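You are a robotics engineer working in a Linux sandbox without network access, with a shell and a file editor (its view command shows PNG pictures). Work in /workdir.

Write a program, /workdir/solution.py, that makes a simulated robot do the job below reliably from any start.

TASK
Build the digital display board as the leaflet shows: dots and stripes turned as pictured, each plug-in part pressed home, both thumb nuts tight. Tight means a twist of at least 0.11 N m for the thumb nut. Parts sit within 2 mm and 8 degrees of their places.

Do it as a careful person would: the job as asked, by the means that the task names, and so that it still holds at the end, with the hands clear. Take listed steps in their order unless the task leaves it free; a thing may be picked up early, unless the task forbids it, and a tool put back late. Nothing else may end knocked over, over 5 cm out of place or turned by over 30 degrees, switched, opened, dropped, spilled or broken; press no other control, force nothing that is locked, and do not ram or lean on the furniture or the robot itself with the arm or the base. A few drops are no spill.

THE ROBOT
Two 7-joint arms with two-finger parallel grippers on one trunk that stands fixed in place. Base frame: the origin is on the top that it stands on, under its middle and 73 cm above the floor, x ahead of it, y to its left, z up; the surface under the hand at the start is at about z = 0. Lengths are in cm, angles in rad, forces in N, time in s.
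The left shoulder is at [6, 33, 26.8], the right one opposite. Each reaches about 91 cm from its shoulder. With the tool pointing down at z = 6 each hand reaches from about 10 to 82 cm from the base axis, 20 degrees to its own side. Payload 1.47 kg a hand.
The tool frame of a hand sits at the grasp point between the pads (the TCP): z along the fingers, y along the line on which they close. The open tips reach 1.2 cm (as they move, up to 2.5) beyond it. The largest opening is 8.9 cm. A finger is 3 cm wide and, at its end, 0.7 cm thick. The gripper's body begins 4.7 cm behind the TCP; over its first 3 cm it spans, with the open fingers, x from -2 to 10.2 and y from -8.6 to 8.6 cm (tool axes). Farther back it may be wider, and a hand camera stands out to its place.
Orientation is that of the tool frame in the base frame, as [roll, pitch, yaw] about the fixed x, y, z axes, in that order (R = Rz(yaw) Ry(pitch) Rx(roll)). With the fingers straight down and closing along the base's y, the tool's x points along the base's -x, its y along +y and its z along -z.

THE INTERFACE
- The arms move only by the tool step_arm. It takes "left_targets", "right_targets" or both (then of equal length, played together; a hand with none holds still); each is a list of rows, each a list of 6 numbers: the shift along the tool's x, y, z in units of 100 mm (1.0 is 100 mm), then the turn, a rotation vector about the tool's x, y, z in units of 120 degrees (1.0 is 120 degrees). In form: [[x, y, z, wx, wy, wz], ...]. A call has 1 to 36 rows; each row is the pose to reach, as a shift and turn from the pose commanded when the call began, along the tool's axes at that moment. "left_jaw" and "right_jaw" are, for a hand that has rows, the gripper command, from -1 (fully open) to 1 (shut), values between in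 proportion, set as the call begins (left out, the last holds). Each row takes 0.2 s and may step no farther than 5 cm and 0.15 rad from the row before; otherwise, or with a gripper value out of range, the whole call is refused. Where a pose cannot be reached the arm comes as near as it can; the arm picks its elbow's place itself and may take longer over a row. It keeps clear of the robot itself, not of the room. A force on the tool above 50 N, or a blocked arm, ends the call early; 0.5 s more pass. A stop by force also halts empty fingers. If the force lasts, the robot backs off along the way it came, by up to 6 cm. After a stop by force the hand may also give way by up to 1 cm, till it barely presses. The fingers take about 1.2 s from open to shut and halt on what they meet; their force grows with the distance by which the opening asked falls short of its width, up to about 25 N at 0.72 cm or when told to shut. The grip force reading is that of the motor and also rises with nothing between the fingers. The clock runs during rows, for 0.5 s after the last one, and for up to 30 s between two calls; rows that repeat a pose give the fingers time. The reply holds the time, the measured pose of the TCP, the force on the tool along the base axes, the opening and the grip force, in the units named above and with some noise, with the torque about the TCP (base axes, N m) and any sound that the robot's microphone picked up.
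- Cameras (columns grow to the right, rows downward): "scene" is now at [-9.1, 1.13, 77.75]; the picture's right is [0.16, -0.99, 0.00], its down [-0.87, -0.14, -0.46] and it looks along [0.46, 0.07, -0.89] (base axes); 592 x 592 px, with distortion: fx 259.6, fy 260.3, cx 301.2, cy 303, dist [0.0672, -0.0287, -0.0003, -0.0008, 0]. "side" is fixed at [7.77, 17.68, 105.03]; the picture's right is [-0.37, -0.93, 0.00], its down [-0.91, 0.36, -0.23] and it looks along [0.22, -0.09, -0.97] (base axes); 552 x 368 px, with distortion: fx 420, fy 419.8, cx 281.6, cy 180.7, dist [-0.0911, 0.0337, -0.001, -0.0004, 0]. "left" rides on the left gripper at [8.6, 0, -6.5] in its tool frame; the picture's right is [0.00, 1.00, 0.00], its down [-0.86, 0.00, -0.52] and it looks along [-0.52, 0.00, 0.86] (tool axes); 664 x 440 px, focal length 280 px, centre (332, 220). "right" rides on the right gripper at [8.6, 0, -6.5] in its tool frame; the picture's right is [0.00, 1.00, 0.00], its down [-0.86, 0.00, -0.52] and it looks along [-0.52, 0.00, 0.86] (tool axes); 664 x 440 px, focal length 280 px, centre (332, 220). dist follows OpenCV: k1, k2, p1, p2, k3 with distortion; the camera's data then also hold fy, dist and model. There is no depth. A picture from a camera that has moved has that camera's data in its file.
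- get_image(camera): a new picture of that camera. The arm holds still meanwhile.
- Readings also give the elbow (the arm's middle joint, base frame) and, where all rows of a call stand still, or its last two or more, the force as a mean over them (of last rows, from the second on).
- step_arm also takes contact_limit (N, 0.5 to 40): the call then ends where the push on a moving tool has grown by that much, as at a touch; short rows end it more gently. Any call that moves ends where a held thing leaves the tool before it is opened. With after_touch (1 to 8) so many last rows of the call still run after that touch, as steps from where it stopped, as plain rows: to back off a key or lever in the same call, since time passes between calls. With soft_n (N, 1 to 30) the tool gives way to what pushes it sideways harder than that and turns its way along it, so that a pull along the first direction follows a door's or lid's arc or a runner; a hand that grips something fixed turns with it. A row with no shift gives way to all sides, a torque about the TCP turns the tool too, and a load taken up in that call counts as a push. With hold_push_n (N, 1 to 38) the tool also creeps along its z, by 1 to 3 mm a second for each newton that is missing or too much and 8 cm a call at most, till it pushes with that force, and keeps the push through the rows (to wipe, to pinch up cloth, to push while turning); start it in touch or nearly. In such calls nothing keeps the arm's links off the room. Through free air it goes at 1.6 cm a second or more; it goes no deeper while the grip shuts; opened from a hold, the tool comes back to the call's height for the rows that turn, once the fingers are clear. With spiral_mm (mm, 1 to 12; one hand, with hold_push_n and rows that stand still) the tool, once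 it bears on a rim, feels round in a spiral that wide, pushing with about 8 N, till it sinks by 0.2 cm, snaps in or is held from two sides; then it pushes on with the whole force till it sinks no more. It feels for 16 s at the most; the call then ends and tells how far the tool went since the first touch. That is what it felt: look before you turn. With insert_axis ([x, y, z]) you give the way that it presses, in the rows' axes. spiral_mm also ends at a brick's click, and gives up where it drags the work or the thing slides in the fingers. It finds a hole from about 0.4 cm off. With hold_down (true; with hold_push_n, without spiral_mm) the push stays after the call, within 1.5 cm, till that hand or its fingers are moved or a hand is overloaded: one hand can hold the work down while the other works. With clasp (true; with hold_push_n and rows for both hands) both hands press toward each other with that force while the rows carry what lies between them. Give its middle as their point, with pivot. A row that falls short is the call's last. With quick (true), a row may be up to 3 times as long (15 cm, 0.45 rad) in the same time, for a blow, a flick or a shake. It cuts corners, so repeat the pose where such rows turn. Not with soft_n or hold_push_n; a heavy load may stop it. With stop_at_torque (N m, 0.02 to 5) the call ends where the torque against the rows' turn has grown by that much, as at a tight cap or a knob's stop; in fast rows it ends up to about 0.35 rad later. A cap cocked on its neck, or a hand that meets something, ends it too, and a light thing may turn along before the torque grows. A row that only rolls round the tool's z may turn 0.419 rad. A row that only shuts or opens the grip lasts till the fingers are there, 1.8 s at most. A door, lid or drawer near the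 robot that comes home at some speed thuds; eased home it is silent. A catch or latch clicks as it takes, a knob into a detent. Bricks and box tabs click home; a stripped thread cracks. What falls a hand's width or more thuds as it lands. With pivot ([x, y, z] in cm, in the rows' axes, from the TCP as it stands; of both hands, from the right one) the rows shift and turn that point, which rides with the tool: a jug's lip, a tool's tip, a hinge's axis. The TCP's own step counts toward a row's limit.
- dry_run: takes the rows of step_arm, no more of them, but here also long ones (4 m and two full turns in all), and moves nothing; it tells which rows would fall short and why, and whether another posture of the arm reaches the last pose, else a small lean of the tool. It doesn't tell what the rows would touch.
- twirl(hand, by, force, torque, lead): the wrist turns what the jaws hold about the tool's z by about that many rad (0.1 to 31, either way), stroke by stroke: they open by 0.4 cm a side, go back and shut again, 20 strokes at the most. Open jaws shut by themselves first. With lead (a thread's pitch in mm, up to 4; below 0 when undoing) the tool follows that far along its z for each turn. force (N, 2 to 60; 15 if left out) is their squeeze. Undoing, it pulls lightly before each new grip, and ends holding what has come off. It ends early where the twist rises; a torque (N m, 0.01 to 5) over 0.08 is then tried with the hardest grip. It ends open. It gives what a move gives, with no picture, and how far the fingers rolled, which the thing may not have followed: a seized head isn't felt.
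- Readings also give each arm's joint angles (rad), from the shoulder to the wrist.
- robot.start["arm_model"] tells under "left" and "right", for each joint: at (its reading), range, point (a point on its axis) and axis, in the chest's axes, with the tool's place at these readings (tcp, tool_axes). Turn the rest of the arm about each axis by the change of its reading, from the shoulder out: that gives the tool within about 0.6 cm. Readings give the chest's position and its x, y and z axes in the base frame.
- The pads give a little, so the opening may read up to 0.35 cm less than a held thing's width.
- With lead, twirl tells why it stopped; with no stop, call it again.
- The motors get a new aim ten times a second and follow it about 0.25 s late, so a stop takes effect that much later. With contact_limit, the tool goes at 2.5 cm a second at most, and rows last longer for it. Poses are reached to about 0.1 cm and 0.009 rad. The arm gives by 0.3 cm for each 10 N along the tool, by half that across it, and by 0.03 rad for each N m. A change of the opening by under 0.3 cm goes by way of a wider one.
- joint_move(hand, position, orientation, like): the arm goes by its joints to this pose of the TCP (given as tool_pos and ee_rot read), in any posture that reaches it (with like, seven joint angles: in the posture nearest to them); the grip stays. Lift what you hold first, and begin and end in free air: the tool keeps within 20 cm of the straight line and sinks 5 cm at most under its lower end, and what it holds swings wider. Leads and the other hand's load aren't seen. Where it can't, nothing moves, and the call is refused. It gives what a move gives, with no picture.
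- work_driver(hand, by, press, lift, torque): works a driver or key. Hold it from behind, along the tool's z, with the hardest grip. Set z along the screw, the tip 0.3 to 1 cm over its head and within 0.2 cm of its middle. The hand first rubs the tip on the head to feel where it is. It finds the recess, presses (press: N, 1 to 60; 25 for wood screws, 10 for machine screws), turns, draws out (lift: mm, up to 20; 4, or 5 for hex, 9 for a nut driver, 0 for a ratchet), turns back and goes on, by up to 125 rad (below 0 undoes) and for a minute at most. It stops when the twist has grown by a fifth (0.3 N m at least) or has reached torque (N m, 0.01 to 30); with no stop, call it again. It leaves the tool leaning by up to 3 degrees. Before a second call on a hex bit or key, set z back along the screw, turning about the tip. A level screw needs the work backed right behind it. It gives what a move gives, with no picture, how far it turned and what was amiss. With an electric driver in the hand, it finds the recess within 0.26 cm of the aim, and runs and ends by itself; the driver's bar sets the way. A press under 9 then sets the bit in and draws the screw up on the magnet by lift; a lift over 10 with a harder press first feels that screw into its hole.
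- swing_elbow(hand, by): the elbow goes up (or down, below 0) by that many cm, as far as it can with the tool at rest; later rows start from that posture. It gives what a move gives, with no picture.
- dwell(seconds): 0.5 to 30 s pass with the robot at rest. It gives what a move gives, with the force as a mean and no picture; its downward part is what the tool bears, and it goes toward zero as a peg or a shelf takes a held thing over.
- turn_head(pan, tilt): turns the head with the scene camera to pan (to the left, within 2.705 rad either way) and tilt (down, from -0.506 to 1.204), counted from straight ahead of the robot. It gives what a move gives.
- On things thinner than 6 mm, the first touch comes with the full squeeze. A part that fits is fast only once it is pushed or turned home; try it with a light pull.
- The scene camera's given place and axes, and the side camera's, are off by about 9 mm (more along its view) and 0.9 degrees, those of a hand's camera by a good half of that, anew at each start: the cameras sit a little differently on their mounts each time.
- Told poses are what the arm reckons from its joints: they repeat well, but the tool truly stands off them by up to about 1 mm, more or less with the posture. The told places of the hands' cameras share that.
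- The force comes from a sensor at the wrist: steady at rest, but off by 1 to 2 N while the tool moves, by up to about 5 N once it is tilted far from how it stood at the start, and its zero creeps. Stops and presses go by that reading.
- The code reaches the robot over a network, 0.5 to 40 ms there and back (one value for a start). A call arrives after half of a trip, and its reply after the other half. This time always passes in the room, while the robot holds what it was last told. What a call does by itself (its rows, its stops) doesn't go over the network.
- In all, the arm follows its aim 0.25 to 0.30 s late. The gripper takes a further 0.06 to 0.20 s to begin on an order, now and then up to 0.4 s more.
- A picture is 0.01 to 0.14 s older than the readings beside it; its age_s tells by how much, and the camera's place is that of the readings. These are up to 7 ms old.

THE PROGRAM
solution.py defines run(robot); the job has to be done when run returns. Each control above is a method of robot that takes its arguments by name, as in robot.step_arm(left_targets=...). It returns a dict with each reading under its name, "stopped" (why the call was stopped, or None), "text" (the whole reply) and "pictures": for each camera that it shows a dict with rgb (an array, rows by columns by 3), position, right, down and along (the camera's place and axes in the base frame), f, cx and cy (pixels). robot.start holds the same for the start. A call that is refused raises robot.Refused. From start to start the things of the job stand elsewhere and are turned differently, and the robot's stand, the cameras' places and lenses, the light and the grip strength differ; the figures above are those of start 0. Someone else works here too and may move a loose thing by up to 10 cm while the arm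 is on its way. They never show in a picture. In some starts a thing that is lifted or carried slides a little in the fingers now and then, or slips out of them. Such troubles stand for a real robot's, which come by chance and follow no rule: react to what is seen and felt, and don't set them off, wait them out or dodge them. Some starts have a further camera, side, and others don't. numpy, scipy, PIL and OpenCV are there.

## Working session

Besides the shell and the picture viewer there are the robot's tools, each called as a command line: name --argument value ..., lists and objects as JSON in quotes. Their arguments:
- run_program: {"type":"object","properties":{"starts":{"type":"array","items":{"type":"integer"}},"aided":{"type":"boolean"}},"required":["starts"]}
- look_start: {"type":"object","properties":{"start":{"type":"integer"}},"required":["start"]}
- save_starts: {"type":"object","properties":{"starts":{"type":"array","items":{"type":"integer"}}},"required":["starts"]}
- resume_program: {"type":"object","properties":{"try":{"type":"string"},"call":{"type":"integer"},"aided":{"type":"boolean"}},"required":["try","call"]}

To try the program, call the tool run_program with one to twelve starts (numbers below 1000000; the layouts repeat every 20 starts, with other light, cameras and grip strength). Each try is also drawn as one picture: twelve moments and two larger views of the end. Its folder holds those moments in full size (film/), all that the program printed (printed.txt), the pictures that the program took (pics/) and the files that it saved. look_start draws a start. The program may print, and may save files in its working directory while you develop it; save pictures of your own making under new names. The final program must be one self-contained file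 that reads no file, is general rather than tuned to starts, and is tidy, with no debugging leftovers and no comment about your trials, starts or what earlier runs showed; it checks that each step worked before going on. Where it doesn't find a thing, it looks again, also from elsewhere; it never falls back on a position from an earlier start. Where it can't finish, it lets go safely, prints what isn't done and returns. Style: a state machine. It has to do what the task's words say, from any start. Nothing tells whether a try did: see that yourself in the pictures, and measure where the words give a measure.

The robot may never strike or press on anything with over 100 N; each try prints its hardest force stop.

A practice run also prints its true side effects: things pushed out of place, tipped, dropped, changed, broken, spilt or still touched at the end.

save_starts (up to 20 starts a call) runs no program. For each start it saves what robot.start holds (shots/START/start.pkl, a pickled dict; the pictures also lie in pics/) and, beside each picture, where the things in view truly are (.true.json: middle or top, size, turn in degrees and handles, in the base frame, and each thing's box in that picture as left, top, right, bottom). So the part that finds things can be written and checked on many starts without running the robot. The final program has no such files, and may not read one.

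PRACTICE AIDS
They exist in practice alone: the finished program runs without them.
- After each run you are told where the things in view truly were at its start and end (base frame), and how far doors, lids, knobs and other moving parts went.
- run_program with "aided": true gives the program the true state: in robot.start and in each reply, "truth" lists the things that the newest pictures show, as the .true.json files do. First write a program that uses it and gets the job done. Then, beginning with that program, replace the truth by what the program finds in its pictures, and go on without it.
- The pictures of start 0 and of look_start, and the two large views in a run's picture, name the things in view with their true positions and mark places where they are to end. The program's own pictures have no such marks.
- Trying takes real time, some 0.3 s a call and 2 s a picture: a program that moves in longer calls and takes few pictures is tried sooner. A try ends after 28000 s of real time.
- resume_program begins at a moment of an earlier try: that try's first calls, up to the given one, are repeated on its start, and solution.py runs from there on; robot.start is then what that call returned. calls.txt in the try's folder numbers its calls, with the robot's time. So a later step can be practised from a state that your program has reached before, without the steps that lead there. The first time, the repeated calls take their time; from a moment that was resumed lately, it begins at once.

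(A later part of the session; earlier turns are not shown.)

run_program --starts '[62,63,64,65,66,69,70,73,74,75,77,79]' --aided true

```text
start 62: the program ran to its end; ended at 1697 s after 1066 calls; force stops 0; side effects: none; picture: runs/029_start62/film.png
truly, at the start (base frame, cm): coin cell middle [19.8, -38.6, 2.0], turned -90.0 degrees; white spacer middle [33.5, -9.0, 0.9], turned -105.0 degrees; white spacer middle [33.6, -20.2, 0.9], turned -118.0 degrees; red window pane middle [28.8, -33.3, 2.1], turned -90.0 degrees; digit module middle [11.8, 13.6, 0.7], turned -40.0 degrees; digit module middle [32.7, 10.0, 0.9], turned -173.0 degrees; digit module middle [23.8, 14.2, 1.8], turned -176.0 degrees; digit module middle [30.5, 29.4, 0.7], turned 174.0 degrees; colon module middle [17.5, 32.2, 0.7], turned -112.0 degrees; long chip middle [39.4, 18.7, 0.5], turned -15.0 degrees; short chip middle [13.3, 6.9, 0.5], turned -94.0 degrees; blue capacitor middle [25.1, 28.1, 0.7], turned 84.0 degrees; brown capacitor middle [19.0, -22.3, 0.5], turned 62.0 degrees; orange relay middle [14.3, 19.2, 0.8], turned 59.0 degrees; buzzer module middle [35.5, 4.1, 0.8], turned 94.0 degrees; white fuse middle [19.7, -33.7, 2.0], turned -90.0 degrees
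truly, at the end (base frame, cm): coin cell middle [19.8, -38.6, 2.0], turned -90.0 degrees; white spacer middle [33.5, -9.0, 0.9], turned -105.0 degrees; white spacer middle [33.6, -20.2, 0.9], turned -118.0 degrees; red window pane middle [28.8, -33.3, 2.1], turned -90.0 degrees; digit module middle [26.3, -9.9, 2.4], turned -90.0 degrees; digit module middle [26.3, -12.9, 2.4], turned -90.0 degrees; digit module middle [26.3, -2.7, 2.4], turned -90.0 degrees; digit module middle [26.3, -5.6, 2.4], turned -90.0 degrees; colon module middle [26.3, -7.8, 2.4], turned 90.0 degrees; long chip middle [21.8, -2.6, 2.2], turned -90.0 degrees; short chip middle [21.8, -7.4, 2.1], turned -90.0 degrees; blue capacitor middle [32.2, 34.0, 0.6], turned -90.0 degrees; brown capacitor middle [21.8, -14.5, 2.7], turned -89.0 degrees; orange relay middle [14.3, 19.2, 0.8], turned 59.0 degrees; buzzer module middle [35.5, 4.1, 0.8], turned 94.0 degrees; white fuse middle [19.7, -33.7, 2.0], turned -90.0 degrees
brown capacitor: the right arm finds no free way to [ 21.3 -16.7   8.1]
brown capacitor: the pins point the wrong way for this grip
brown capacitor: the pins point the wrong way for this grip
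brown capacitor: the pins don't show where they should be
blue capacitor: the pins don't show where they should be
blue capacitor: the pins don't show where they should be
Not done: blue capacitor, buzzer, relay, fuse, cell, red cap, yellow cap, left spacer, right spacer, pane, left nut, right nut
t 1697.4 pics 252 cpu 198 MB 404

start 63: the program ran to its end; ended at 2049 s after 1023 calls; force stops 0; side effects: none; picture: runs/029_start63/film.png
truly, at the start (base frame, cm): coin cell middle [19.5, -40.9, 2.0], turned -93.0 degrees; white spacer middle [41.9, -26.2, 0.9], turned 58.0 degrees; white spacer middle [40.0, -31.4, 0.9], turned -131.0 degrees; red window pane middle [28.8, -36.0, 2.1], turned -93.0 degrees; digit module middle [28.1, 21.8, 1.8], turned -40.0 degrees; digit module middle [43.0, -0.4, 0.7], turned -9.0 degrees; digit module middle [21.4, 4.2, 0.7], turned 91.0 degrees; digit module middle [22.2, -4.5, 0.7], turned -155.0 degrees; colon module middle [43.3, 6.1, 0.7], turned -29.0 degrees; long chip middle [36.5, 36.1, 0.5], turned 41.0 degrees; short chip middle [13.2, 16.9, 0.5], turned -46.0 degrees; blue capacitor middle [24.1, 11.1, 0.6], turned 75.0 degrees; brown capacitor middle [42.9, 12.3, 0.5], turned 97.0 degrees; orange relay middle [22.9, 26.4, 1.0], turned 29.0 degrees; buzzer module middle [46.2, -18.1, 0.8], turned 142.0 degrees; white fuse middle [19.7, -36.0, 2.0], turned -93.0 degrees
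truly, at the end (base frame, cm): coin cell middle [28.7, -11.3, 2.6], turned 90.0 degrees; white spacer middle [41.9, -26.2, 0.9], turned 58.0 degrees; white spacer middle [40.0, -31.4, 0.9], turned -131.0 degrees; red window pane middle [28.8, -36.0, 2.1], turned -93.0 degrees; digit module middle [36.3, -12.8, 2.4], turned -90.0 degrees; digit module middle [36.3, -2.6, 2.4], turned -90.0 degrees; digit module middle [36.3, -9.9, 2.4], turned -90.0 degrees; digit module middle [36.3, -5.5, 2.4], turned -90.0 degrees; colon module middle [36.3, -7.7, 2.5], turned -90.0 degrees; long chip middle [31.8, -2.5, 2.2], turned -90.0 degrees; short chip middle [31.8, -7.3, 2.2], turned -90.0 degrees; blue capacitor middle [31.8, -11.1, 3.1], turned -90.0 degrees; brown capacitor middle [31.8, -14.6, 2.7], turned -87.0 degrees; orange relay middle [28.7, -0.9, 2.7], turned -90.0 degrees; buzzer module middle [28.7, -4.3, 2.5], turned -90.0 degrees; white fuse middle [28.7, -7.7, 2.4], turned 90.0 degrees
short chip: the left arm did not take its posture: stopped (left hand): the arm was blocked (forearm on something outside); the commanded pose is now the measured one
short chip: the left arm did not get through: stopped in row 2 (left hand): the arm was blocked (forearm on something outside); the commanded pose is now the measured one
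short chip: the left arm did not get through: stopped in row 1 (left hand): the arm was blocked (forearm on something outside); the commanded pose is now the measured one
brown capacitor: the pins don't show where they should be
brown capacitor: the fingers met something on their way down
brown capacitor: the pins point the wrong way for this grip
buzzer: the pins point the wrong way for this grip
red cap: the part does not go in
red cap: the part does not go in
red cap: the part does not go in
red cap: the part does not go in
red cap: the part lies beside its seat
red cap: the part does not go in
red cap: the part does not go in
red cap: the part does not go in
red cap: the part does not go in
red cap: the part does not go in
red cap: the part does not go in
red cap: the part does not go in
red cap: the part does not go in
red cap: the part does not go in
red cap: the part does not go in
Not done: red cap, yellow cap, left spacer, right spacer, pane, left nut, right nut
t 2049.1 pics 195 cpu 110 MB 399

start 64: the program ran to its end; ended at 1986 s after 966 calls; force stops 0; side effects: none; picture: runs/029_start64/film.png
truly, at the start (base frame, cm): coin cell middle [32.1, -34.5, 2.0], turned -89.0 degrees; white spacer middle [29.0, -41.8, 0.9], turned 47.0 degrees; white spacer middle [16.6, -2.1, 0.9], turned -39.0 degrees; red window pane middle [41.0, -28.9, 2.1], turned -89.0 degrees; digit module middle [24.3, 15.9, 0.9], turned -163.0 degrees; digit module middle [43.8, 18.9, 0.7], turned -71.0 degrees; digit module middle [40.3, 34.0, 0.7], turned -86.0 degrees; digit module middle [20.5, 9.8, 0.7], turned -114.0 degrees; colon module middle [34.3, 32.4, 0.5], turned 73.0 degrees; long chip middle [46.6, 11.1, 0.5], turned -157.0 degrees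; short chip middle [44.2, 27.4, 0.5], turned -108.0 degrees; blue capacitor middle [30.3, 36.6, 0.6], turned 62.0 degrees; brown capacitor middle [47.8, -12.3, 0.5], turned -67.0 degrees; orange relay middle [29.7, 11.9, 1.0], turned 179.0 degrees; buzzer module middle [27.5, 32.3, 0.6], turned -120.0 degrees; white fuse middle [31.9, -29.6, 2.0], turned -89.0 degrees
truly, at the end (base frame, cm): coin cell middle [28.7, -6.3, 2.6], turned 90.0 degrees; white spacer middle [36.2, 5.1, 2.4], turned -132.0 degrees; white spacer middle [36.3, -10.7, 2.4], turned 73.0 degrees; red window pane middle [36.2, -2.8, 3.4], turned 90.0 degrees; digit module middle [36.3, -7.8, 2.4], turned -90.0 degrees; digit module middle [36.3, -5.0, 2.4], turned -90.0 degrees; digit module middle [36.3, 2.3, 2.4], turned -90.0 degrees; digit module middle [36.3, -0.6, 2.4], turned -90.0 degrees; colon module middle [36.3, -2.8, 2.4], turned -90.0 degrees; long chip middle [31.8, 2.4, 2.2], turned -90.0 degrees; short chip middle [31.8, -2.4, 2.1], turned -90.0 degrees; blue capacitor middle [31.8, -6.2, 3.1], turned -89.0 degrees; brown capacitor middle [31.8, -9.6, 2.7], turned -93.0 degrees; orange relay middle [28.7, 4.0, 2.7], turned 90.0 degrees; buzzer module middle [28.7, 0.6, 2.5], turned -90.0 degrees; white fuse middle [28.7, -2.9, 2.4], turned -90.0 degrees
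brown capacitor: the pins don't show where they should be
blue capacitor: the pins don't show where they should be
blue capacitor: the pins don't show where they should be
blue capacitor: the pins don't show where they should be
blue capacitor: the pins don't show where they should be
The board is built.
t 1985.8 pics 204 cpu 114 MB 399

start 65: the program ran to its end; ended at 1648 s after 796 calls; force stops 0; side effects: none; picture: runs/029_start65/film.png
truly, at the start (base frame, cm): coin cell middle [22.6, -29.4, 2.0], turned -69.0 degrees; white spacer middle [18.1, -36.8, 0.9], turned -73.0 degrees; white spacer middle [48.0, 3.1, 0.9], turned 129.0 degrees; red window pane middle [29.2, -21.2, 2.1], turned -69.0 degrees; digit module middle [43.6, 20.0, 0.7], turned 5.0 degrees; digit module middle [29.1, 43.2, 0.7], turned 87.0 degrees; digit module middle [43.3, 33.8, 0.7], turned -101.0 degrees; digit module middle [31.4, 16.5, 0.7], turned -107.0 degrees; colon module middle [21.5, 27.5, 0.7], turned -127.0 degrees; long chip middle [23.0, 6.4, 0.5], turned -21.0 degrees; short chip middle [44.1, 29.0, 0.5], turned 158.0 degrees; blue capacitor middle [27.1, 25.8, 1.4], turned -101.0 degrees; brown capacitor middle [44.8, 43.0, 0.5], turned -25.0 degrees; orange relay middle [41.3, 15.4, 1.0], turned -16.0 degrees; buzzer module middle [42.6, -2.5, 0.8], turned -96.0 degrees; white fuse middle [20.8, -24.8, 2.0], turned -69.0 degrees
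truly, at the end (base frame, cm): coin cell middle [28.7, -1.2, 2.6], turned -90.0 degrees; white spacer middle [36.3, -5.6, 2.4], turned 17.0 degrees; white spacer middle [36.3, 10.1, 2.4], turned -149.0 degrees; red window pane middle [36.3, 2.2, 3.4], turned 90.0 degrees; digit module middle [36.3, 4.4, 2.4], turned -90.0 degrees; digit module middle [36.3, 7.3, 2.5], turned -90.0 degrees; digit module middle [36.3, 0.1, 2.4], turned -90.0 degrees; digit module middle [36.3, -2.9, 2.4], turned -90.0 degrees; colon module middle [36.3, 2.2, 2.4], turned 90.0 degrees; long chip middle [31.8, 7.4, 2.1], turned -90.0 degrees; short chip middle [31.8, 2.7, 2.1], turned -90.0 degrees; blue capacitor middle [31.8, -1.2, 3.0], turned -90.0 degrees; brown capacitor middle [31.8, -4.6, 2.7], turned -90.0 degrees; orange relay middle [28.7, 9.0, 2.7], turned 90.0 degrees; buzzer module middle [28.7, 5.6, 2.4], turned -89.0 degrees; white fuse middle [28.7, 2.2, 2.4], turned -90.0 degrees
brown capacitor: the pins don't show where they should be
cell: the right arm finds no free way to [28.5 -1.3  8.4]
The board is built.
t 1648.3 pics 170 cpu 132 MB 400

start 66: the program ran to its end; ended at 1495 s after 693 calls; force stops 0; side effects: none; picture: runs/029_start66/film.png
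truly, at the start (base frame, cm): coin cell middle [29.8, -33.6, 2.0], turned -90.0 degrees; white spacer middle [43.3, 9.0, 0.9], turned 133.0 degrees; white spacer middle [13.9, -10.0, 0.9], turned 32.0 degrees; red window pane middle [38.8, -28.2, 2.1], turned -90.0 degrees; digit module middle [22.2, 12.5, 0.7], turned -121.0 degrees; digit module middle [23.6, 21.4, 0.7], turned 125.0 degrees; digit module middle [38.5, 35.2, 0.7], turned -8.0 degrees; digit module middle [28.0, -15.5, 0.7], turned 74.0 degrees; colon module middle [43.6, 24.8, 0.7], turned -50.0 degrees; long chip middle [46.9, -0.4, 0.5], turned -134.0 degrees; short chip middle [21.4, 0.3, 0.5], turned -93.0 degrees; blue capacitor middle [45.2, 30.4, 0.6], turned 48.0 degrees; brown capacitor middle [25.9, 26.9, 0.5], turned 158.0 degrees; orange relay middle [34.4, 33.7, 1.0], turned -178.0 degrees; buzzer module middle [45.4, 4.8, 0.8], turned -146.0 degrees; white fuse middle [29.7, -28.7, 2.0], turned -90.0 degrees
truly, at the end (base frame, cm): coin cell middle [28.7, -6.3, 2.6], turned 90.0 degrees; white spacer middle [36.2, -10.7, 2.4], turned 39.0 degrees; red window pane middle [36.2, -2.8, 3.4], turned -90.0 degrees; digit module middle [36.3, -0.6, 2.4], turned -90.0 degrees; digit module middle [36.3, -7.8, 2.4], turned -90.0 degrees; digit module middle [36.3, 2.3, 2.5], turned -90.0 degrees; long chip middle [31.8, 2.4, 2.2], turned -90.0 degrees; short chip middle [31.8, -2.4, 2.1], turned -90.0 degrees; blue capacitor middle [31.8, -6.2, 3.0], turned -89.0 degrees; brown capacitor middle [31.8, -9.6, 2.8], turned -90.0 degrees; orange relay middle [28.7, 4.0, 2.7], turned 90.0 degrees; buzzer module middle [28.7, 0.6, 2.5], turned 91.0 degrees; white fuse middle [28.7,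 -2.9, 2.4], turned -90.0 degrees; red button cap middle [28.7, -8.9, 2.5], turned -117.0 degrees; yellow button cap middle [28.7, -11.1, 2.5], turned -38.0 degrees; thumb nut middle [36.3, 5.1, 3.9], turned 81.0 degrees
buzzer: the pins point the wrong way for this grip
The board is built.
t 1495.4 pics 159 cpu 108 MB 399

start 69: the program ran to its end; ended at 1607 s after 922 calls; force stops 0; side effects: d red is still touched; picture: runs/029_start69/film.png
truly, at the start (base frame, cm): coin cell middle [20.9, -34.0, 2.0], turned -93.0 degrees; white spacer middle [37.4, 10.8, 0.9], turned -37.0 degrees; white spacer middle [16.4, -5.4, 0.9], turned 61.0 degrees; red window pane middle [30.2, -29.1, 2.1], turned -93.0 degrees; digit module middle [17.8, 22.2, 0.7], turned 6.0 degrees; digit module middle [20.1, 28.0, 0.7], turned -102.0 degrees; digit module middle [40.8, 24.1, 0.7], turned 13.0 degrees; digit module middle [27.4, 29.4, 1.8], turned -24.0 degrees; colon module middle [39.2, 17.6, 0.7], turned -52.0 degrees; long chip middle [17.1, 8.9, 0.5], turned 5.0 degrees; short chip middle [19.1, -1.8, 0.5], turned -22.0 degrees; blue capacitor middle [34.6, 39.7, 0.7], turned -151.0 degrees; brown capacitor middle [38.4, -2.8, 0.5], turned -90.0 degrees; orange relay middle [24.6, 36.5, 1.0], turned -69.0 degrees; buzzer module middle [28.3, 13.5, 1.8], turned -70.0 degrees; white fuse middle [21.1, -29.1, 2.0], turned -93.0 degrees
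truly, at the end (base frame, cm): coin cell middle [23.6, -6.2, 2.5], turned 90.0 degrees; white spacer middle [37.4, 10.8, 0.9], turned -37.0 degrees; white spacer middle [16.4, -5.4, 0.9], turned 61.0 degrees; red window pane middle [30.2, -29.1, 2.1], turned -93.0 degrees; digit module middle [31.3, -7.8, 2.4], turned -90.0 degrees; digit module middle [31.3, -5.0, 2.4], turned -90.0 degrees; digit module middle [31.3, 2.3, 2.4], turned -90.0 degrees; digit module middle [31.3, -0.6, 2.4], turned -90.0 degrees; colon module middle [31.3, -2.8, 2.4], turned 90.0 degrees; long chip middle [26.8, 2.4, 2.2], turned -90.0 degrees; short chip middle [26.8, -2.4, 2.1], turned -90.0 degrees; blue capacitor middle [26.8, -6.2, 3.1], turned -91.0 degrees; brown capacitor middle [26.8, -9.5, 2.7], turned -74.0 degrees; orange relay middle [23.7, 4.0, 2.7], turned 90.0 degrees; buzzer module middle [23.7, 0.6, 2.4], turned 89.0 degrees; white fuse middle [23.7, -2.9, 2.4], turned 90.0 degrees
digit 4: the left arm finds no free way to [18.4 22.3  7.2]
digit 4: the left arm finds no free way to [18.4 22.3  7.2]
colon: the part slipped out of the fingers
colon: the part slipped out of the fingers
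brown capacitor: the pins point the wrong way for this grip
buzzer: the pins point the wrong way for this grip
solution.py:1243: UserWarning: Gimbal lock detected. Setting third angle to zero since it is not possible to uniquely determine all angles.
  if not any(self._swing(q) for q in postures[:4]):
red cap: the part slipped out of the fingers
red cap: no red cap is in sight
red cap: no red cap is in sight
red cap: no red cap is in sight
red cap: no red cap is in sight
red cap: no red cap is in sight
Not done: red cap, yellow cap, left spacer, right spacer, pane, left nut, right nut
t 1607.4 pics 207 cpu 162 MB 421

start 70: the program ran to its end; ended at 1742 s after 831 calls; force stops 0; side effects: none; picture: runs/029_start70/film.png
truly, at the start (base frame, cm): coin cell middle [31.3, -35.0, 2.0], turned -105.0 degrees; white spacer middle [17.3, -40.3, 0.9], turned 75.0 degrees; white spacer middle [18.7, -6.9, 0.9], turned 10.0 degrees; red window pane middle [41.4, -32.2, 2.1], turned -105.0 degrees; digit module middle [43.7, -7.0, 0.7], turned -176.0 degrees; digit module middle [33.8, 5.1, 0.7], turned 106.0 degrees; digit module middle [44.4, 14.6, 0.7], turned -56.0 degrees; digit module middle [44.9, 30.4, 0.7], turned -165.0 degrees; colon module middle [46.5, 24.9, 0.7], turned 109.0 degrees; long chip middle [33.2, 32.4, 0.5], turned -46.0 degrees; short chip middle [12.8, 7.1, 0.5], turned 103.0 degrees; blue capacitor middle [26.0, 29.1, 0.6], turned 108.0 degrees; brown capacitor middle [27.3, 25.4, 1.0], turned 119.0 degrees; orange relay middle [24.0, -8.6, 1.0], turned 54.0 degrees; buzzer module middle [19.9, 7.0, 0.8], turned 101.0 degrees; white fuse middle [32.5, -30.3, 2.0], turned -105.0 degrees
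truly, at the end (base frame, cm): coin cell middle [28.7, -11.2, 2.6], turned 90.0 degrees; white spacer middle [36.3, -15.6, 2.4], turned -110.0 degrees; red window pane middle [36.3, -7.8, 3.4], turned -90.0 degrees; digit module middle [36.3, -5.6, 2.4], turned -90.0 degrees; digit module middle [36.3, -2.7, 2.4], turned -90.0 degrees; digit module middle [36.3, -12.9, 2.4], turned -90.0 degrees; digit module middle [36.3, -10.0, 2.4], turned -90.0 degrees; colon module middle [36.3, -7.8, 2.4], turned -90.0 degrees; long chip middle [31.8, -2.5, 2.2], turned -90.0 degrees; short chip middle [31.8, -7.4, 2.1], turned -90.0 degrees; blue capacitor middle [31.8, -11.2, 3.0], turned -91.0 degrees; brown capacitor middle [31.8, -14.6, 2.8], turned -87.0 degrees; orange relay middle [28.7, -1.0, 2.7], turned -90.0 degrees; buzzer module middle [28.7, -4.4, 2.4], turned 91.0 degrees; white fuse middle [28.7, -7.9, 2.4], turned -90.0 degrees; red button cap middle [28.7, -13.8, 2.5], turned -147.0 degrees
colon: the fingers shut to 0.0 cm instead of 3.4
blue capacitor: the pins don't show where they should be
blue capacitor: the pins don't show where they should be
buzzer: the pins point the wrong way for this grip
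The board is built.
t 1742.1 pics 172 cpu 134 MB 396

start 73: the program ran to its end; ended at 5481 s after 1017 calls; force stops 0; side effects: none; picture: runs/029_start73/film.png
truly, at the start (base frame, cm): coin cell middle [29.7, -42.3, 2.0], turned -96.0 degrees; white spacer middle [25.0, -43.5, 0.9], turned 173.0 degrees; white spacer middle [24.0, -37.0, 0.9], turned 86.0 degrees; red window pane middle [39.2, -38.0, 2.1], turned -96.0 degrees; digit module middle [43.2, -0.1, 0.7], turned 116.0 degrees; digit module middle [22.0, -11.0, 0.7], turned 119.0 degrees; digit module middle [23.5, 22.7, 0.7], turned 108.0 degrees; digit module middle [25.4, 11.4, 0.7], turned 12.0 degrees; colon module middle [43.0, 9.6, 0.7], turned -8.0 degrees; long chip middle [40.6, 24.5, 0.5], turned -175.0 degrees; short chip middle [29.0, 20.7, 1.5], turned 159.0 degrees; blue capacitor middle [45.1, 21.0, 0.7], turned -162.0 degrees; brown capacitor middle [22.4, 4.4, 0.5], turned -87.0 degrees; orange relay middle [36.9, 0.1, 1.0], turned 79.0 degrees; buzzer module middle [46.3, -5.1, 0.8], turned -11.0 degrees; white fuse middle [30.2, -37.5, 2.0], turned -96.0 degrees
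truly, at the end (base frame, cm): coin cell middle [28.6, -16.2, 2.6], turned 90.0 degrees; white spacer middle [36.3, -4.8, 2.4], turned 136.0 degrees; white spacer middle [36.4, -20.6, 2.4], turned -103.0 degrees; red window pane middle [36.3, -12.8, 3.4], turned -90.0 degrees; digit module middle [36.3, -10.5, 2.5], turned -90.0 degrees; digit module middle [36.3, -7.6, 2.4], turned -90.0 degrees; digit module middle [36.3, -17.8, 2.4], turned -90.0 degrees; digit module middle [36.3, -14.9, 2.4], turned -90.0 degrees; colon module middle [36.3, -12.7, 2.4], turned -89.0 degrees; long chip middle [31.8, -7.5, 2.2], turned -90.0 degrees; short chip middle [31.8, -12.3, 2.2], turned -90.0 degrees; blue capacitor middle [31.8, -16.1, 3.0], turned -90.0 degrees; brown capacitor middle [31.8, -19.5, 2.7], turned -91.0 degrees; orange relay middle [28.7, -5.9, 2.7], turned -90.0 degrees; buzzer module middle [28.7, -9.3, 2.4], turned 90.0 degrees; white fuse middle [28.7, -12.7, 2.4], turned 90.0 degrees
long chip: the fingers shut to 0.0 cm instead of 1.5
blue capacitor: the pins point the wrong way for this grip
buzzer: the pins point the wrong way for this grip
right nut: the right arm did not get through: it fell short
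right nut: the right arm finds no free way to [  8.3 -43.5   7.7]
right nut: the part slipped out of the fingers
right nut: the part slipped out of the fingers
right nut: the nut is not tight yet (None)
right nut: the nut is not tight yet (None)
right nut: the nut is not tight yet (None)
right nut: the nut is not tight yet (None)
right nut: the nut is not tight yet (None)
right nut: the nut is not tight yet (None)
right nut: the nut is not tight yet (None)
right nut: the nut is not tight yet (None)
right nut: the nut is not tight yet (None)
right nut: the nut is not tight yet (None)
right nut: the nut is not tight yet (None)
right nut: the nut is not tight yet (None)
Not done: right nut
t 5481.2 pics 198 cpu 158 MB 400

start 74: the program ran to its end; ended at 1638 s after 876 calls; force stops 0; side effects: none; picture: runs/029_start74/film.png
truly, at the start (base frame, cm): coin cell middle [28.9, -31.3, 2.0], turned -86.0 degrees; white spacer middle [31.5, -24.8, 1.9], turned 108.0 degrees; white spacer middle [19.9, 0.2, 0.9], turned 47.0 degrees; red window pane middle [37.5, -25.2, 2.1], turned -86.0 degrees; digit module middle [28.2, 42.6, 0.7], turned 103.0 degrees; digit module middle [46.4, 38.4, 0.7], turned 42.0 degrees; digit module middle [42.8, 0.8, 0.7], turned 174.0 degrees; digit module middle [21.8, 35.1, 0.7], turned -31.0 degrees; colon module middle [28.8, 37.7, 0.9], turned 16.0 degrees; long chip middle [25.4, 22.8, 0.5], turned 59.0 degrees; short chip middle [20.3, 10.7, 0.5], turned 148.0 degrees; blue capacitor middle [44.0, 34.8, 0.7], turned -59.0 degrees; brown capacitor middle [22.3, 8.1, 0.5], turned -73.0 degrees; orange relay middle [31.8, 15.6, 0.8], turned 46.0 degrees; buzzer module middle [44.9, 28.1, 0.8], turned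 167.0 degrees; white fuse middle [28.5, -26.4, 2.0], turned -86.0 degrees
truly, at the end (base frame, cm): coin cell middle [28.7, -1.3, 2.6], turned -90.0 degrees; white spacer middle [36.2, 10.2, 2.4], turned -74.0 degrees; white spacer middle [36.3, -5.7, 2.4], turned 43.0 degrees; red window pane middle [36.3, 2.2, 3.4], turned -90.0 degrees; digit module middle [36.3, 4.4, 2.4], turned -90.0 degrees; digit module middle [36.3, 7.3, 2.4], turned -90.0 degrees; digit module middle [36.3, -2.9, 2.5], turned -90.0 degrees; digit module middle [36.3, 0.0, 2.4], turned -90.0 degrees; colon module middle [36.3, 2.2, 2.4], turned -90.0 degrees; long chip middle [31.8, 7.5, 2.2], turned -90.0 degrees; short chip middle [31.8, 2.7, 2.1], turned -90.0 degrees; blue capacitor middle [31.8, -1.2, 3.0], turned -83.0 degrees; brown capacitor middle [31.8, -4.6, 2.7], turned -89.0 degrees; orange relay middle [28.7, 9.0, 2.8], turned -90.0 degrees; buzzer module middle [28.7, 5.6, 2.4], turned 90.0 degrees; white fuse middle [28.7, 2.0, 2.4], turned 90.0 degrees
digit 2: the part slipped out of the fingers
digit 4: the part lies beside its seat
buzzer: the pins point the wrong way for this grip
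left spacer: the part slipped out of the fingers
right nut: the right arm finds no free way to [ 14.4 -25.8   7.8]
right nut: the right arm did not get through: it fell short
right nut: the right arm did not get through: it fell short
right nut: the right arm did not get through: it fell short
right nut: the right arm did not get through: it fell short
right nut: the right arm did not get through: it fell short
right nut: the right arm did not get through: it fell short
right nut: the right arm did not get through: it fell short
right nut: the right arm did not get through: it fell short
right nut: the right arm did not get through: it fell short
right nut: the right arm did not get through: it fell short
right nut: the right arm did not get through: it fell short
right nut: the right arm did not get through: it fell short
right nut: the right arm did not get through: it fell short
right nut: the right arm did not get through: it fell short
right nut: the right arm did not get through: it fell short
right nut: the right arm did not get through: it fell short
right nut: the right arm did not get through: it fell short
right nut: the right arm did not get through: it fell short
right nut: the right arm did not get through: it fell short
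right nut: the right arm did not get through: it fell short
Not done: right nut
right nut: the right arm did not get through: it fell short
t 1637.9 pics 172 cpu 153 MB 399

start 75: the program ran to its end; ended at 1844 s after 921 calls; force stops 0; side effects: none; picture: runs/029_start75/film.png
truly, at the start (base frame, cm): white spacer middle [13.0, -24.6, 0.9], turned -138.0 degrees; red window pane middle [34.8, -35.0, 2.1], turned -89.0 degrees; digit module middle [34.0, 5.9, 1.2], turned -141.0 degrees; digit module middle [15.6, 8.1, 0.7], turned 35.0 degrees; digit module middle [37.4, 30.1, 0.7], turned -47.0 degrees; digit module middle [19.3, 14.4, 0.7], turned -23.0 degrees; colon module middle [43.3, 20.1, 0.7], turned 163.0 degrees; long chip middle [44.9, 26.7, 0.5], turned 6.0 degrees; short chip middle [43.6, -5.5, 0.5], turned -55.0 degrees; blue capacitor middle [37.2, -9.4, 0.7], turned 115.0 degrees; brown capacitor middle [32.4, 33.3, 0.5], turned -59.0 degrees; orange relay middle [37.1, -16.3, 1.0], turned -63.0 degrees; buzzer module middle [17.6, -18.2, 0.8], turned 158.0 degrees; white fuse middle [25.8, -35.6, 2.0], turned -89.0 degrees; red button cap middle [11.3, -15.7, 0.5], turned 73.0 degrees; yellow button cap middle [42.8, -12.3, 0.5], turned 41.0 degrees
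truly, at the end (base frame, cm): coin cell middle [23.7, -11.2, 2.6], turned 90.0 degrees; white spacer middle [31.3, -15.6, 2.4], turned -105.0 degrees; red window pane middle [31.3, -7.8, 3.4], turned -90.0 degrees; digit module middle [31.3, -10.0, 2.4], turned -90.0 degrees; digit module middle [31.3, -2.6, 2.5], turned -90.0 degrees; digit module middle [31.3, -5.6, 2.5], turned -90.0 degrees; digit module middle [31.3, -12.9, 2.4], turned -90.0 degrees; colon module middle [31.3, -7.8, 2.4], turned -90.0 degrees; long chip middle [26.8, -2.6, 2.2], turned -90.0 degrees; short chip middle [26.8, -7.4, 2.2], turned -90.0 degrees; blue capacitor middle [26.8, -11.2, 3.0], turned -90.0 degrees; brown capacitor middle [26.8, -14.6, 2.7], turned -90.0 degrees; orange relay middle [23.7, -1.0, 2.7], turned 90.0 degrees; buzzer module middle [23.7, -4.3, 2.5], turned -90.0 degrees; white fuse middle [23.7, -7.8, 2.4], turned 90.0 degrees; red button cap middle [23.7, -13.9, 2.5], turned 116.0 degrees
brown capacitor: the pins point the wrong way for this grip
buzzer: the pins point the wrong way for this grip
buzzer: the right arm finds no free way to [23.1 -4.2  8.4]
buzzer: the right arm finds no free way to [ 17.1 -15.4   8. ]
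buzzer: the right arm finds no free way to [ 16.7 -14.7   8. ]
The board is built.
t 1843.9 pics 179 cpu 149 MB 401

start 77: the program ran to its end; ended at 1204 s after 714 calls; force stops 0; side effects: none; picture: runs/029_start77/film.png
truly, at the start (base frame, cm): coin cell middle [21.3, -30.8, 2.0], turned -106.0 degrees; white spacer middle [47.2, -2.9, 0.9], turned -91.0 degrees; white spacer middle [23.9, -17.3, 1.9], turned 96.0 degrees; red window pane middle [31.4, -28.2, 2.1], turned -106.0 degrees; digit module middle [43.6, 39.9, 0.7], turned -13.0 degrees; digit module middle [30.5, 38.9, 0.7], turned 23.0 degrees; digit module middle [32.4, 14.8, 0.9], turned -174.0 degrees; digit module middle [43.5, 25.0, 0.7], turned -91.0 degrees; colon module middle [20.4, 9.4, 0.7], turned 97.0 degrees; long chip middle [42.5, 32.1, 1.1], turned 32.0 degrees; short chip middle [45.8, 6.4, 0.5], turned 27.0 degrees; blue capacitor middle [35.3, 38.6, 0.7], turned -9.0 degrees; brown capacitor middle [34.7, 27.5, 2.2], turned -177.0 degrees; orange relay middle [23.3, 24.7, 1.0], turned -55.0 degrees; buzzer module middle [22.1, 33.3, 0.8], turned 58.0 degrees; white fuse middle [22.6, -26.1, 2.0], turned -106.0 degrees
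truly, at the end (base frame, cm): coin cell middle [21.3, -30.8, 2.0], turned -106.0 degrees; white spacer middle [47.2, -2.9, 0.9], turned -91.0 degrees; white spacer middle [23.9, -17.3, 1.9], turned 96.0 degrees; red window pane middle [31.4, -28.2, 2.1], turned -106.0 degrees; digit module middle [36.3, 7.3, 2.5], turned -90.0 degrees; digit module middle [36.3, -2.9, 2.4], turned -90.0 degrees; digit module middle [36.3, 4.4, 2.4], turned -90.0 degrees; digit module middle [36.3, 0.0, 2.4], turned -90.0 degrees; colon module middle [36.3, 2.2, 2.4], turned 90.0 degrees; long chip middle [31.8, 7.4, 2.2], turned -90.0 degrees; short chip middle [31.8, 2.6, 2.1], turned -90.0 degrees; blue capacitor middle [35.3, 38.6, 0.7], turned -9.0 degrees; brown capacitor middle [34.7, 27.5, 2.2], turned -177.0 degrees; orange relay middle [23.3, 24.7, 1.0], turned -55.0 degrees; buzzer module middle [22.1, 33.3, 0.8], turned 58.0 degrees; white fuse middle [22.6, -26.1, 2.0], turned -106.0 degrees
digit 3: the part slipped out of the fingers
digit 4: no digit is in sight
brown capacitor: no brown capacitor is in sight
Not done: brown capacitor, blue capacitor, buzzer, relay, fuse, cell, red cap, yellow cap, left spacer, right spacer, pane, left nut, right nut
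t 1203.7 pics 189 cpu 230 MB 407

start 79: the program ran to its end; ended at 1605 s after 759 calls; force stops 0; side effects: none; picture: runs/029_start79/film.png
truly, at the start (base frame, cm): coin cell middle [19.8, -37.4, 2.0], turned -101.0 degrees; white spacer middle [51.1, -28.4, 0.9], turned -64.0 degrees; white spacer middle [21.5, -11.2, 0.9], turned -156.0 degrees; red window pane middle [29.7, -33.9, 2.1], turned -101.0 degrees; digit module middle [30.7, 31.7, 0.7], turned -40.0 degrees; digit module middle [44.5, -3.7, 0.7], turned 175.0 degrees; digit module middle [37.1, 32.1, 0.7], turned -71.0 degrees; digit module middle [35.7, 6.1, 0.7], turned 6.0 degrees; colon module middle [24.6, -1.5, 0.7], turned -173.0 degrees; long chip middle [16.5, 2.3, 0.5], turned 14.0 degrees; short chip middle [18.7, 6.5, 0.5], turned 34.0 degrees; blue capacitor middle [39.0, 28.3, 0.6], turned -98.0 degrees; brown capacitor middle [40.7, -11.9, 0.5], turned -1.0 degrees; orange relay middle [42.5, 23.3, 1.0], turned -167.0 degrees; buzzer module middle [26.0, 29.6, 0.8], turned 40.0 degrees; white fuse middle [20.7, -32.6, 2.0], turned -101.0 degrees
truly, at the end (base frame, cm): coin cell middle [28.7, -11.2, 2.6], turned -90.0 degrees; white spacer middle [36.3, -15.6, 2.4], turned 145.0 degrees; white spacer middle [36.3, 0.1, 2.4], turned 23.0 degrees; red window pane middle [36.3, -7.7, 3.4], turned 90.0 degrees; digit module middle [36.3, -10.0, 2.4], turned -90.0 degrees; digit module middle [36.3, -2.7, 2.4], turned -90.0 degrees; digit module middle [36.3, -5.6, 2.4], turned -90.0 degrees; digit module middle [36.3, -12.9, 2.4], turned -90.0 degrees; colon module middle [36.3, -7.8, 2.4], turned -90.0 degrees; long chip middle [31.8, -2.6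, 2.2], turned -90.0 degrees; short chip middle [31.8, -7.4, 2.1], turned -90.0 degrees; blue capacitor middle [31.8, -11.2, 3.0], turned -91.0 degrees; brown capacitor middle [31.8, -14.6, 2.7], turned -89.0 degrees; orange relay middle [28.7, -1.0, 2.7], turned 90.0 degrees; buzzer module middle [28.7, -4.4, 2.4], turned -90.0 degrees; white fuse middle [28.7, -7.9, 2.4], turned -90.0 degrees
The board is built.
t 1604.8 pics 161 cpu 118 MB 399
```

```bash
cd /workdir && ls && wc -l src/*.py && cat lg.sh mk.sh && cat exp/log.py
```

```text
dev.py
ed.py
exp
lg.sh
lib.py
mk.sh
ortho.py
par.sh
pics
py
runs
shots
show.py
solution.py
src
start0
truth.py
v
    72 src/a_geom.py
    88 src/b_kin.py
   139 src/c_solid.py
   258 src/d_models.py
   246 src/e_view.py
   185 src/f_fit.py
   339 src/g_arm.py
    73 src/h_scene.py
   383 src/i_parts.py
   328 src/j_grasp.py
   157 src/k_hand.py
   500 src/l_job.py
  2768 total
#!/bin/bash
# lg.sh RUN START FROM_STATE TO_STATE : part of a log
f=$(printf 'runs/%03d_start%s/log.txt' $1 $2)
sed -n "/^\[$3\] /,/^\[$4\] /p" $f | cut -c1-${5:-190}
#!/bin/bash
cat src/[a-z]_*.py exp/log.py "$@" > solution.py

import pickle as _pickle, time as _time, io as _io, os as _os, traceback as _tb, builtins as _b
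_LOG=[None]
def note(*a):
    with open('log.txt','a') as f: _b.print('  .',*a,file=f)
def print(*a,**k):
    _b.print(*a,**k)
    with open('log.txt','a') as f: _b.print('!!',*a,file=f)
_SHORT={'digit module':'digit','colon module':'colon','orange relay':'relay','buzzer module':'buzzer','white fuse':'fuse','coin cell':'cell','white spacer':'spacer','red window pane':'pane'}
class Logged:
    """dev only: logs every call, keeps the data of every picture"""
    def __init__(s,robot):
        s._r=robot; s.start=dict(robot.start)
        if 'arm_model' not in s.start:
            s.start['arm_model']=_pickle.load(open('/workdir/shots/0/start.pkl','rb'))['arm_model']
        s.start['pictures']=dict(s.start.get('pictures') or {})
        for k in ('left','right'):
            if k not in s.start['pictures']: s.start['pictures'][k]=robot.get_image(camera=k)['pictures'][k]
        _pickle.dump({k:v for k,v in s.start.items()},open('start.pkl','wb'))
        s.Refused=robot.Refused; s.meta=[]; s.last=robot.start; s.tag=''; s.n=0; s.job=None; s.err=''
    def say(s,*a):
        with open('log.txt','a') as f: _b.print(*a,file=f)
    def __getattr__(s,name):
        def f(**kw):
            try: r=getattr(s._r,name)(**kw)
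            except s.Refused as e:
                s.say('   REFUSED',name,e); raise
            s.n+=1
            if name=='get_image':
                c=kw['camera']; p=dict(r['pictures'][c]); p.pop('rgb'); L=s.last; a=s.job and s.job.rig.arms.get(c)
                s.meta.append(dict(p,cam=c,tag=s.tag,call=s.n,T={k:pose(L[k+'_tool_pos'],Rotation.from_euler('xyz',L[k+'_ee_rot']).as_matrix()) for k in ('left','right')},w={k:L[k+'_opening'] for k in ('left','right')},q={k:L[k+'_joint angles'] for k in ('left','right')},truth=r.get('truth'),
                    held=a and a.held and (a.held[0].name,a.held[1]),other_held=a and a.other.held and (a.other.held[0].name,a.other.held[1]),state=s.state))
                _pickle.dump(s.meta,open('meta.pkl','wb')); s.say(f'   #{s.n} pic {len(s.meta)-1} {c}',s.err)
            elif 't' in r:
                s.last=r; h=kw.get('hand') or ('left' if 'left_targets' in kw else 'right' if 'right_targets' in kw else s.__dict__.get('h','right')); s.h=h
                extra=[l for l in r['text'].split('\n') if not l.startswith(('t:','left_','right_','chest','head','left joints','right joints','hardest'))]
                o=' '.join(f"{k.split('_')[-1][:3]}={round(v,2) if isinstance(v,float) else v}" for k,v in kw.items() if not k.endswith('targets') and k not in ('hand','position','orientation','like'))
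                if 'like' in kw: o+=f"dq={np.abs(np.array(kw['like'])-r[h+'_joint angles']).max():.2f}"
                st=(r['stopped'] or '').replace('; the commanded pose is now the measured one','').replace(f' ({h} hand)','').replace('stopped in ','').split('; the comm')[0].replace('the force on the tool changed by as much as was asked','touch')
                s.say(f"   #{s.n} {r['t']:.0f} {name[:2]} {h[0]}{len(kw.get(h+'_targets',[]))} {o} p={r[h+'_tool_pos']} F={r[h+'_ft_force']} w={r[h+'_opening']}".replace(', ',','),st,' | '.join(x for x in extra if x!=r['stopped'] and not x.startswith('stopped')))
            return r
        return f
def _named():
    d={'BOARD':BOARD,'FOAM':FOAM,'RACK':RACK,'LEAFLET':LEAFLET,'BARE':BARE}
    d.update({'K'+k:v for k,v in KINDS.items()}); d.update({'S'+x.label:x for x in SEATS}); return d
def _save(job,state,f):
    """the job's state as plain data"""
    t=job.table; names={id(v):k for k,v in _named().items()}
    P=lambda p:(p.kind.name,p.pose,p.leaning,p.score,p.match,p.share,p.inspected)
    m=job.move
    _pickle.dump(dict(state=state.name,fix={names[id(k)]:v for k,v in t.fixtures.items()},loose=[P(p) for p in t.loose],seated={k.label:v for k,v in t.seated.items()},
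        cam={a.name:(a.camera.error,a.camera.casts,a.camera.told_mount,a.aim,a.held and (a.held[0].name,a.held[1]),a.held_width,a.parked,a.out) for a in job.arms},busy=job.rig.busy.name,seat=job.seat and job.seat.label,
        part=job.part and P(job.part),part_i=t.loose.index(job.part) if job.part in t.loose else None,move=m and dict(vars(m),arm=m.arm.name),hints=job.hints,setbacks=job.setbacks,moves=job.moves,snapped=job.snapped,pressed=job.pressed,
        tight=[x.label for x in job.tight],reading={k:v for k,v in job.rig.reading.items() if k not in ('pictures','truth')}),open(f,'wb'))
def _restore(job,f):
    d=_pickle.load(open(f,'rb')); N=_named(); t=job.table=Table(d['fix']['BOARD']); t.fixtures={N[k]:v for k,v in d['fix'].items()}
    P=lambda p:Part(KINDS[p[0]],*p[1:])
    t.loose=[P(p) for p in d['loose']]; t.seated={N['S'+k]:v for k,v in d['seated'].items()}
    for a in job.arms:
        a.camera.error,a.camera.casts,a.camera.told_mount,a.aim,h,a.held_width,a.parked,a.out=(*d['cam'][a.name],a.name==d['busy'])[:8]; a.held=h and (KINDS[h[0]],h[1]); job.board_views[a]=[]
    job.rig.busy=job.rig.arms[d['busy']]; job.seat=d['seat'] and N['S'+d['seat']]
    job.part=t.loose[d['part_i']] if d['part_i'] is not None else d['part'] and P(d['part'])
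    job.move=d['move'] and Move(**dict(d['move'],arm=job.rig.arms[d['move']['arm']]))
    job.hints,job.setbacks,job.moves,job.snapped=d['hints'],d['setbacks'],d['moves'],d['snapped']; job.pressed=d.get('pressed',False); job.tight={N['S'+k] for k in d['tight']}
    job.update_room(); return State[d['state']],d
def _leans(T): R=T[:3,:3]; return f'{heading(R[:,0]):.0f}/{np.degrees(np.arctan2(R[2,0],-R[2,2])):.0f}/{np.degrees(np.arcsin(R[2,1])):.0f}'
_look=Arm.look
def _noted_look(a):
    d=difference(a.pose,a.aim); a.rig.robot.err=f'e={d[:3].round(2)} {(1000*d[3:]).round().astype(int)}'; return _look(a)
Arm.look=_noted_look
RESUME=None; STOP_AFTER=None
def run(robot):
    cv2.setNumThreads(1); _os.makedirs('st',exist_ok=True)
    rb=Logged(robot); job=rb.job=Job(rb); state=State.FIND_BOARD; k=0; cpu={}
    if RESUME: state,_=_restore(job,RESUME)
    while state is not State.DONE:
        rb.state=k; rb.tag=f"{state.name} {job.seat.label if job.seat else ''}"; m=job.move
        if job.table and len(job.board_views)==2: _save(job,state,f'st/{k}.pkl')
        rb.say(f'[{k}] call {rb.n} {rb.tag}',f'{m.arm.name} cost {m.cost:.1f} w {m.width:.1f} gap {m.gap} {_leans(m.start@m.hold)} > {_leans(m.goal@m.hold)} seats={m.seats} at {m.start[:3,3].round(1)}' if state is State.PICK else '')
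        t=_time.process_time(); name=state.name
        try: state=job.step(state)
        except Exception:
            print('CRASH in',rb.tag,_tb.format_exc()[-700:]); break
        cpu[name]=cpu.get(name,0)+_time.process_time()-t; k+=1
        if STOP_AFTER and state is State.CHOOSE and any(x.label==STOP_AFTER for x in job.table.seated): break
    rb.say('cpu',{k:round(v) for k,v in cpu.items()})
    _b.print('t',rb.last['t'],'pics',len(rb.meta),'cpu',round(sum(cpu.values())),'MB',__import__('resource').getrusage(0).ru_maxrss//1024)
```

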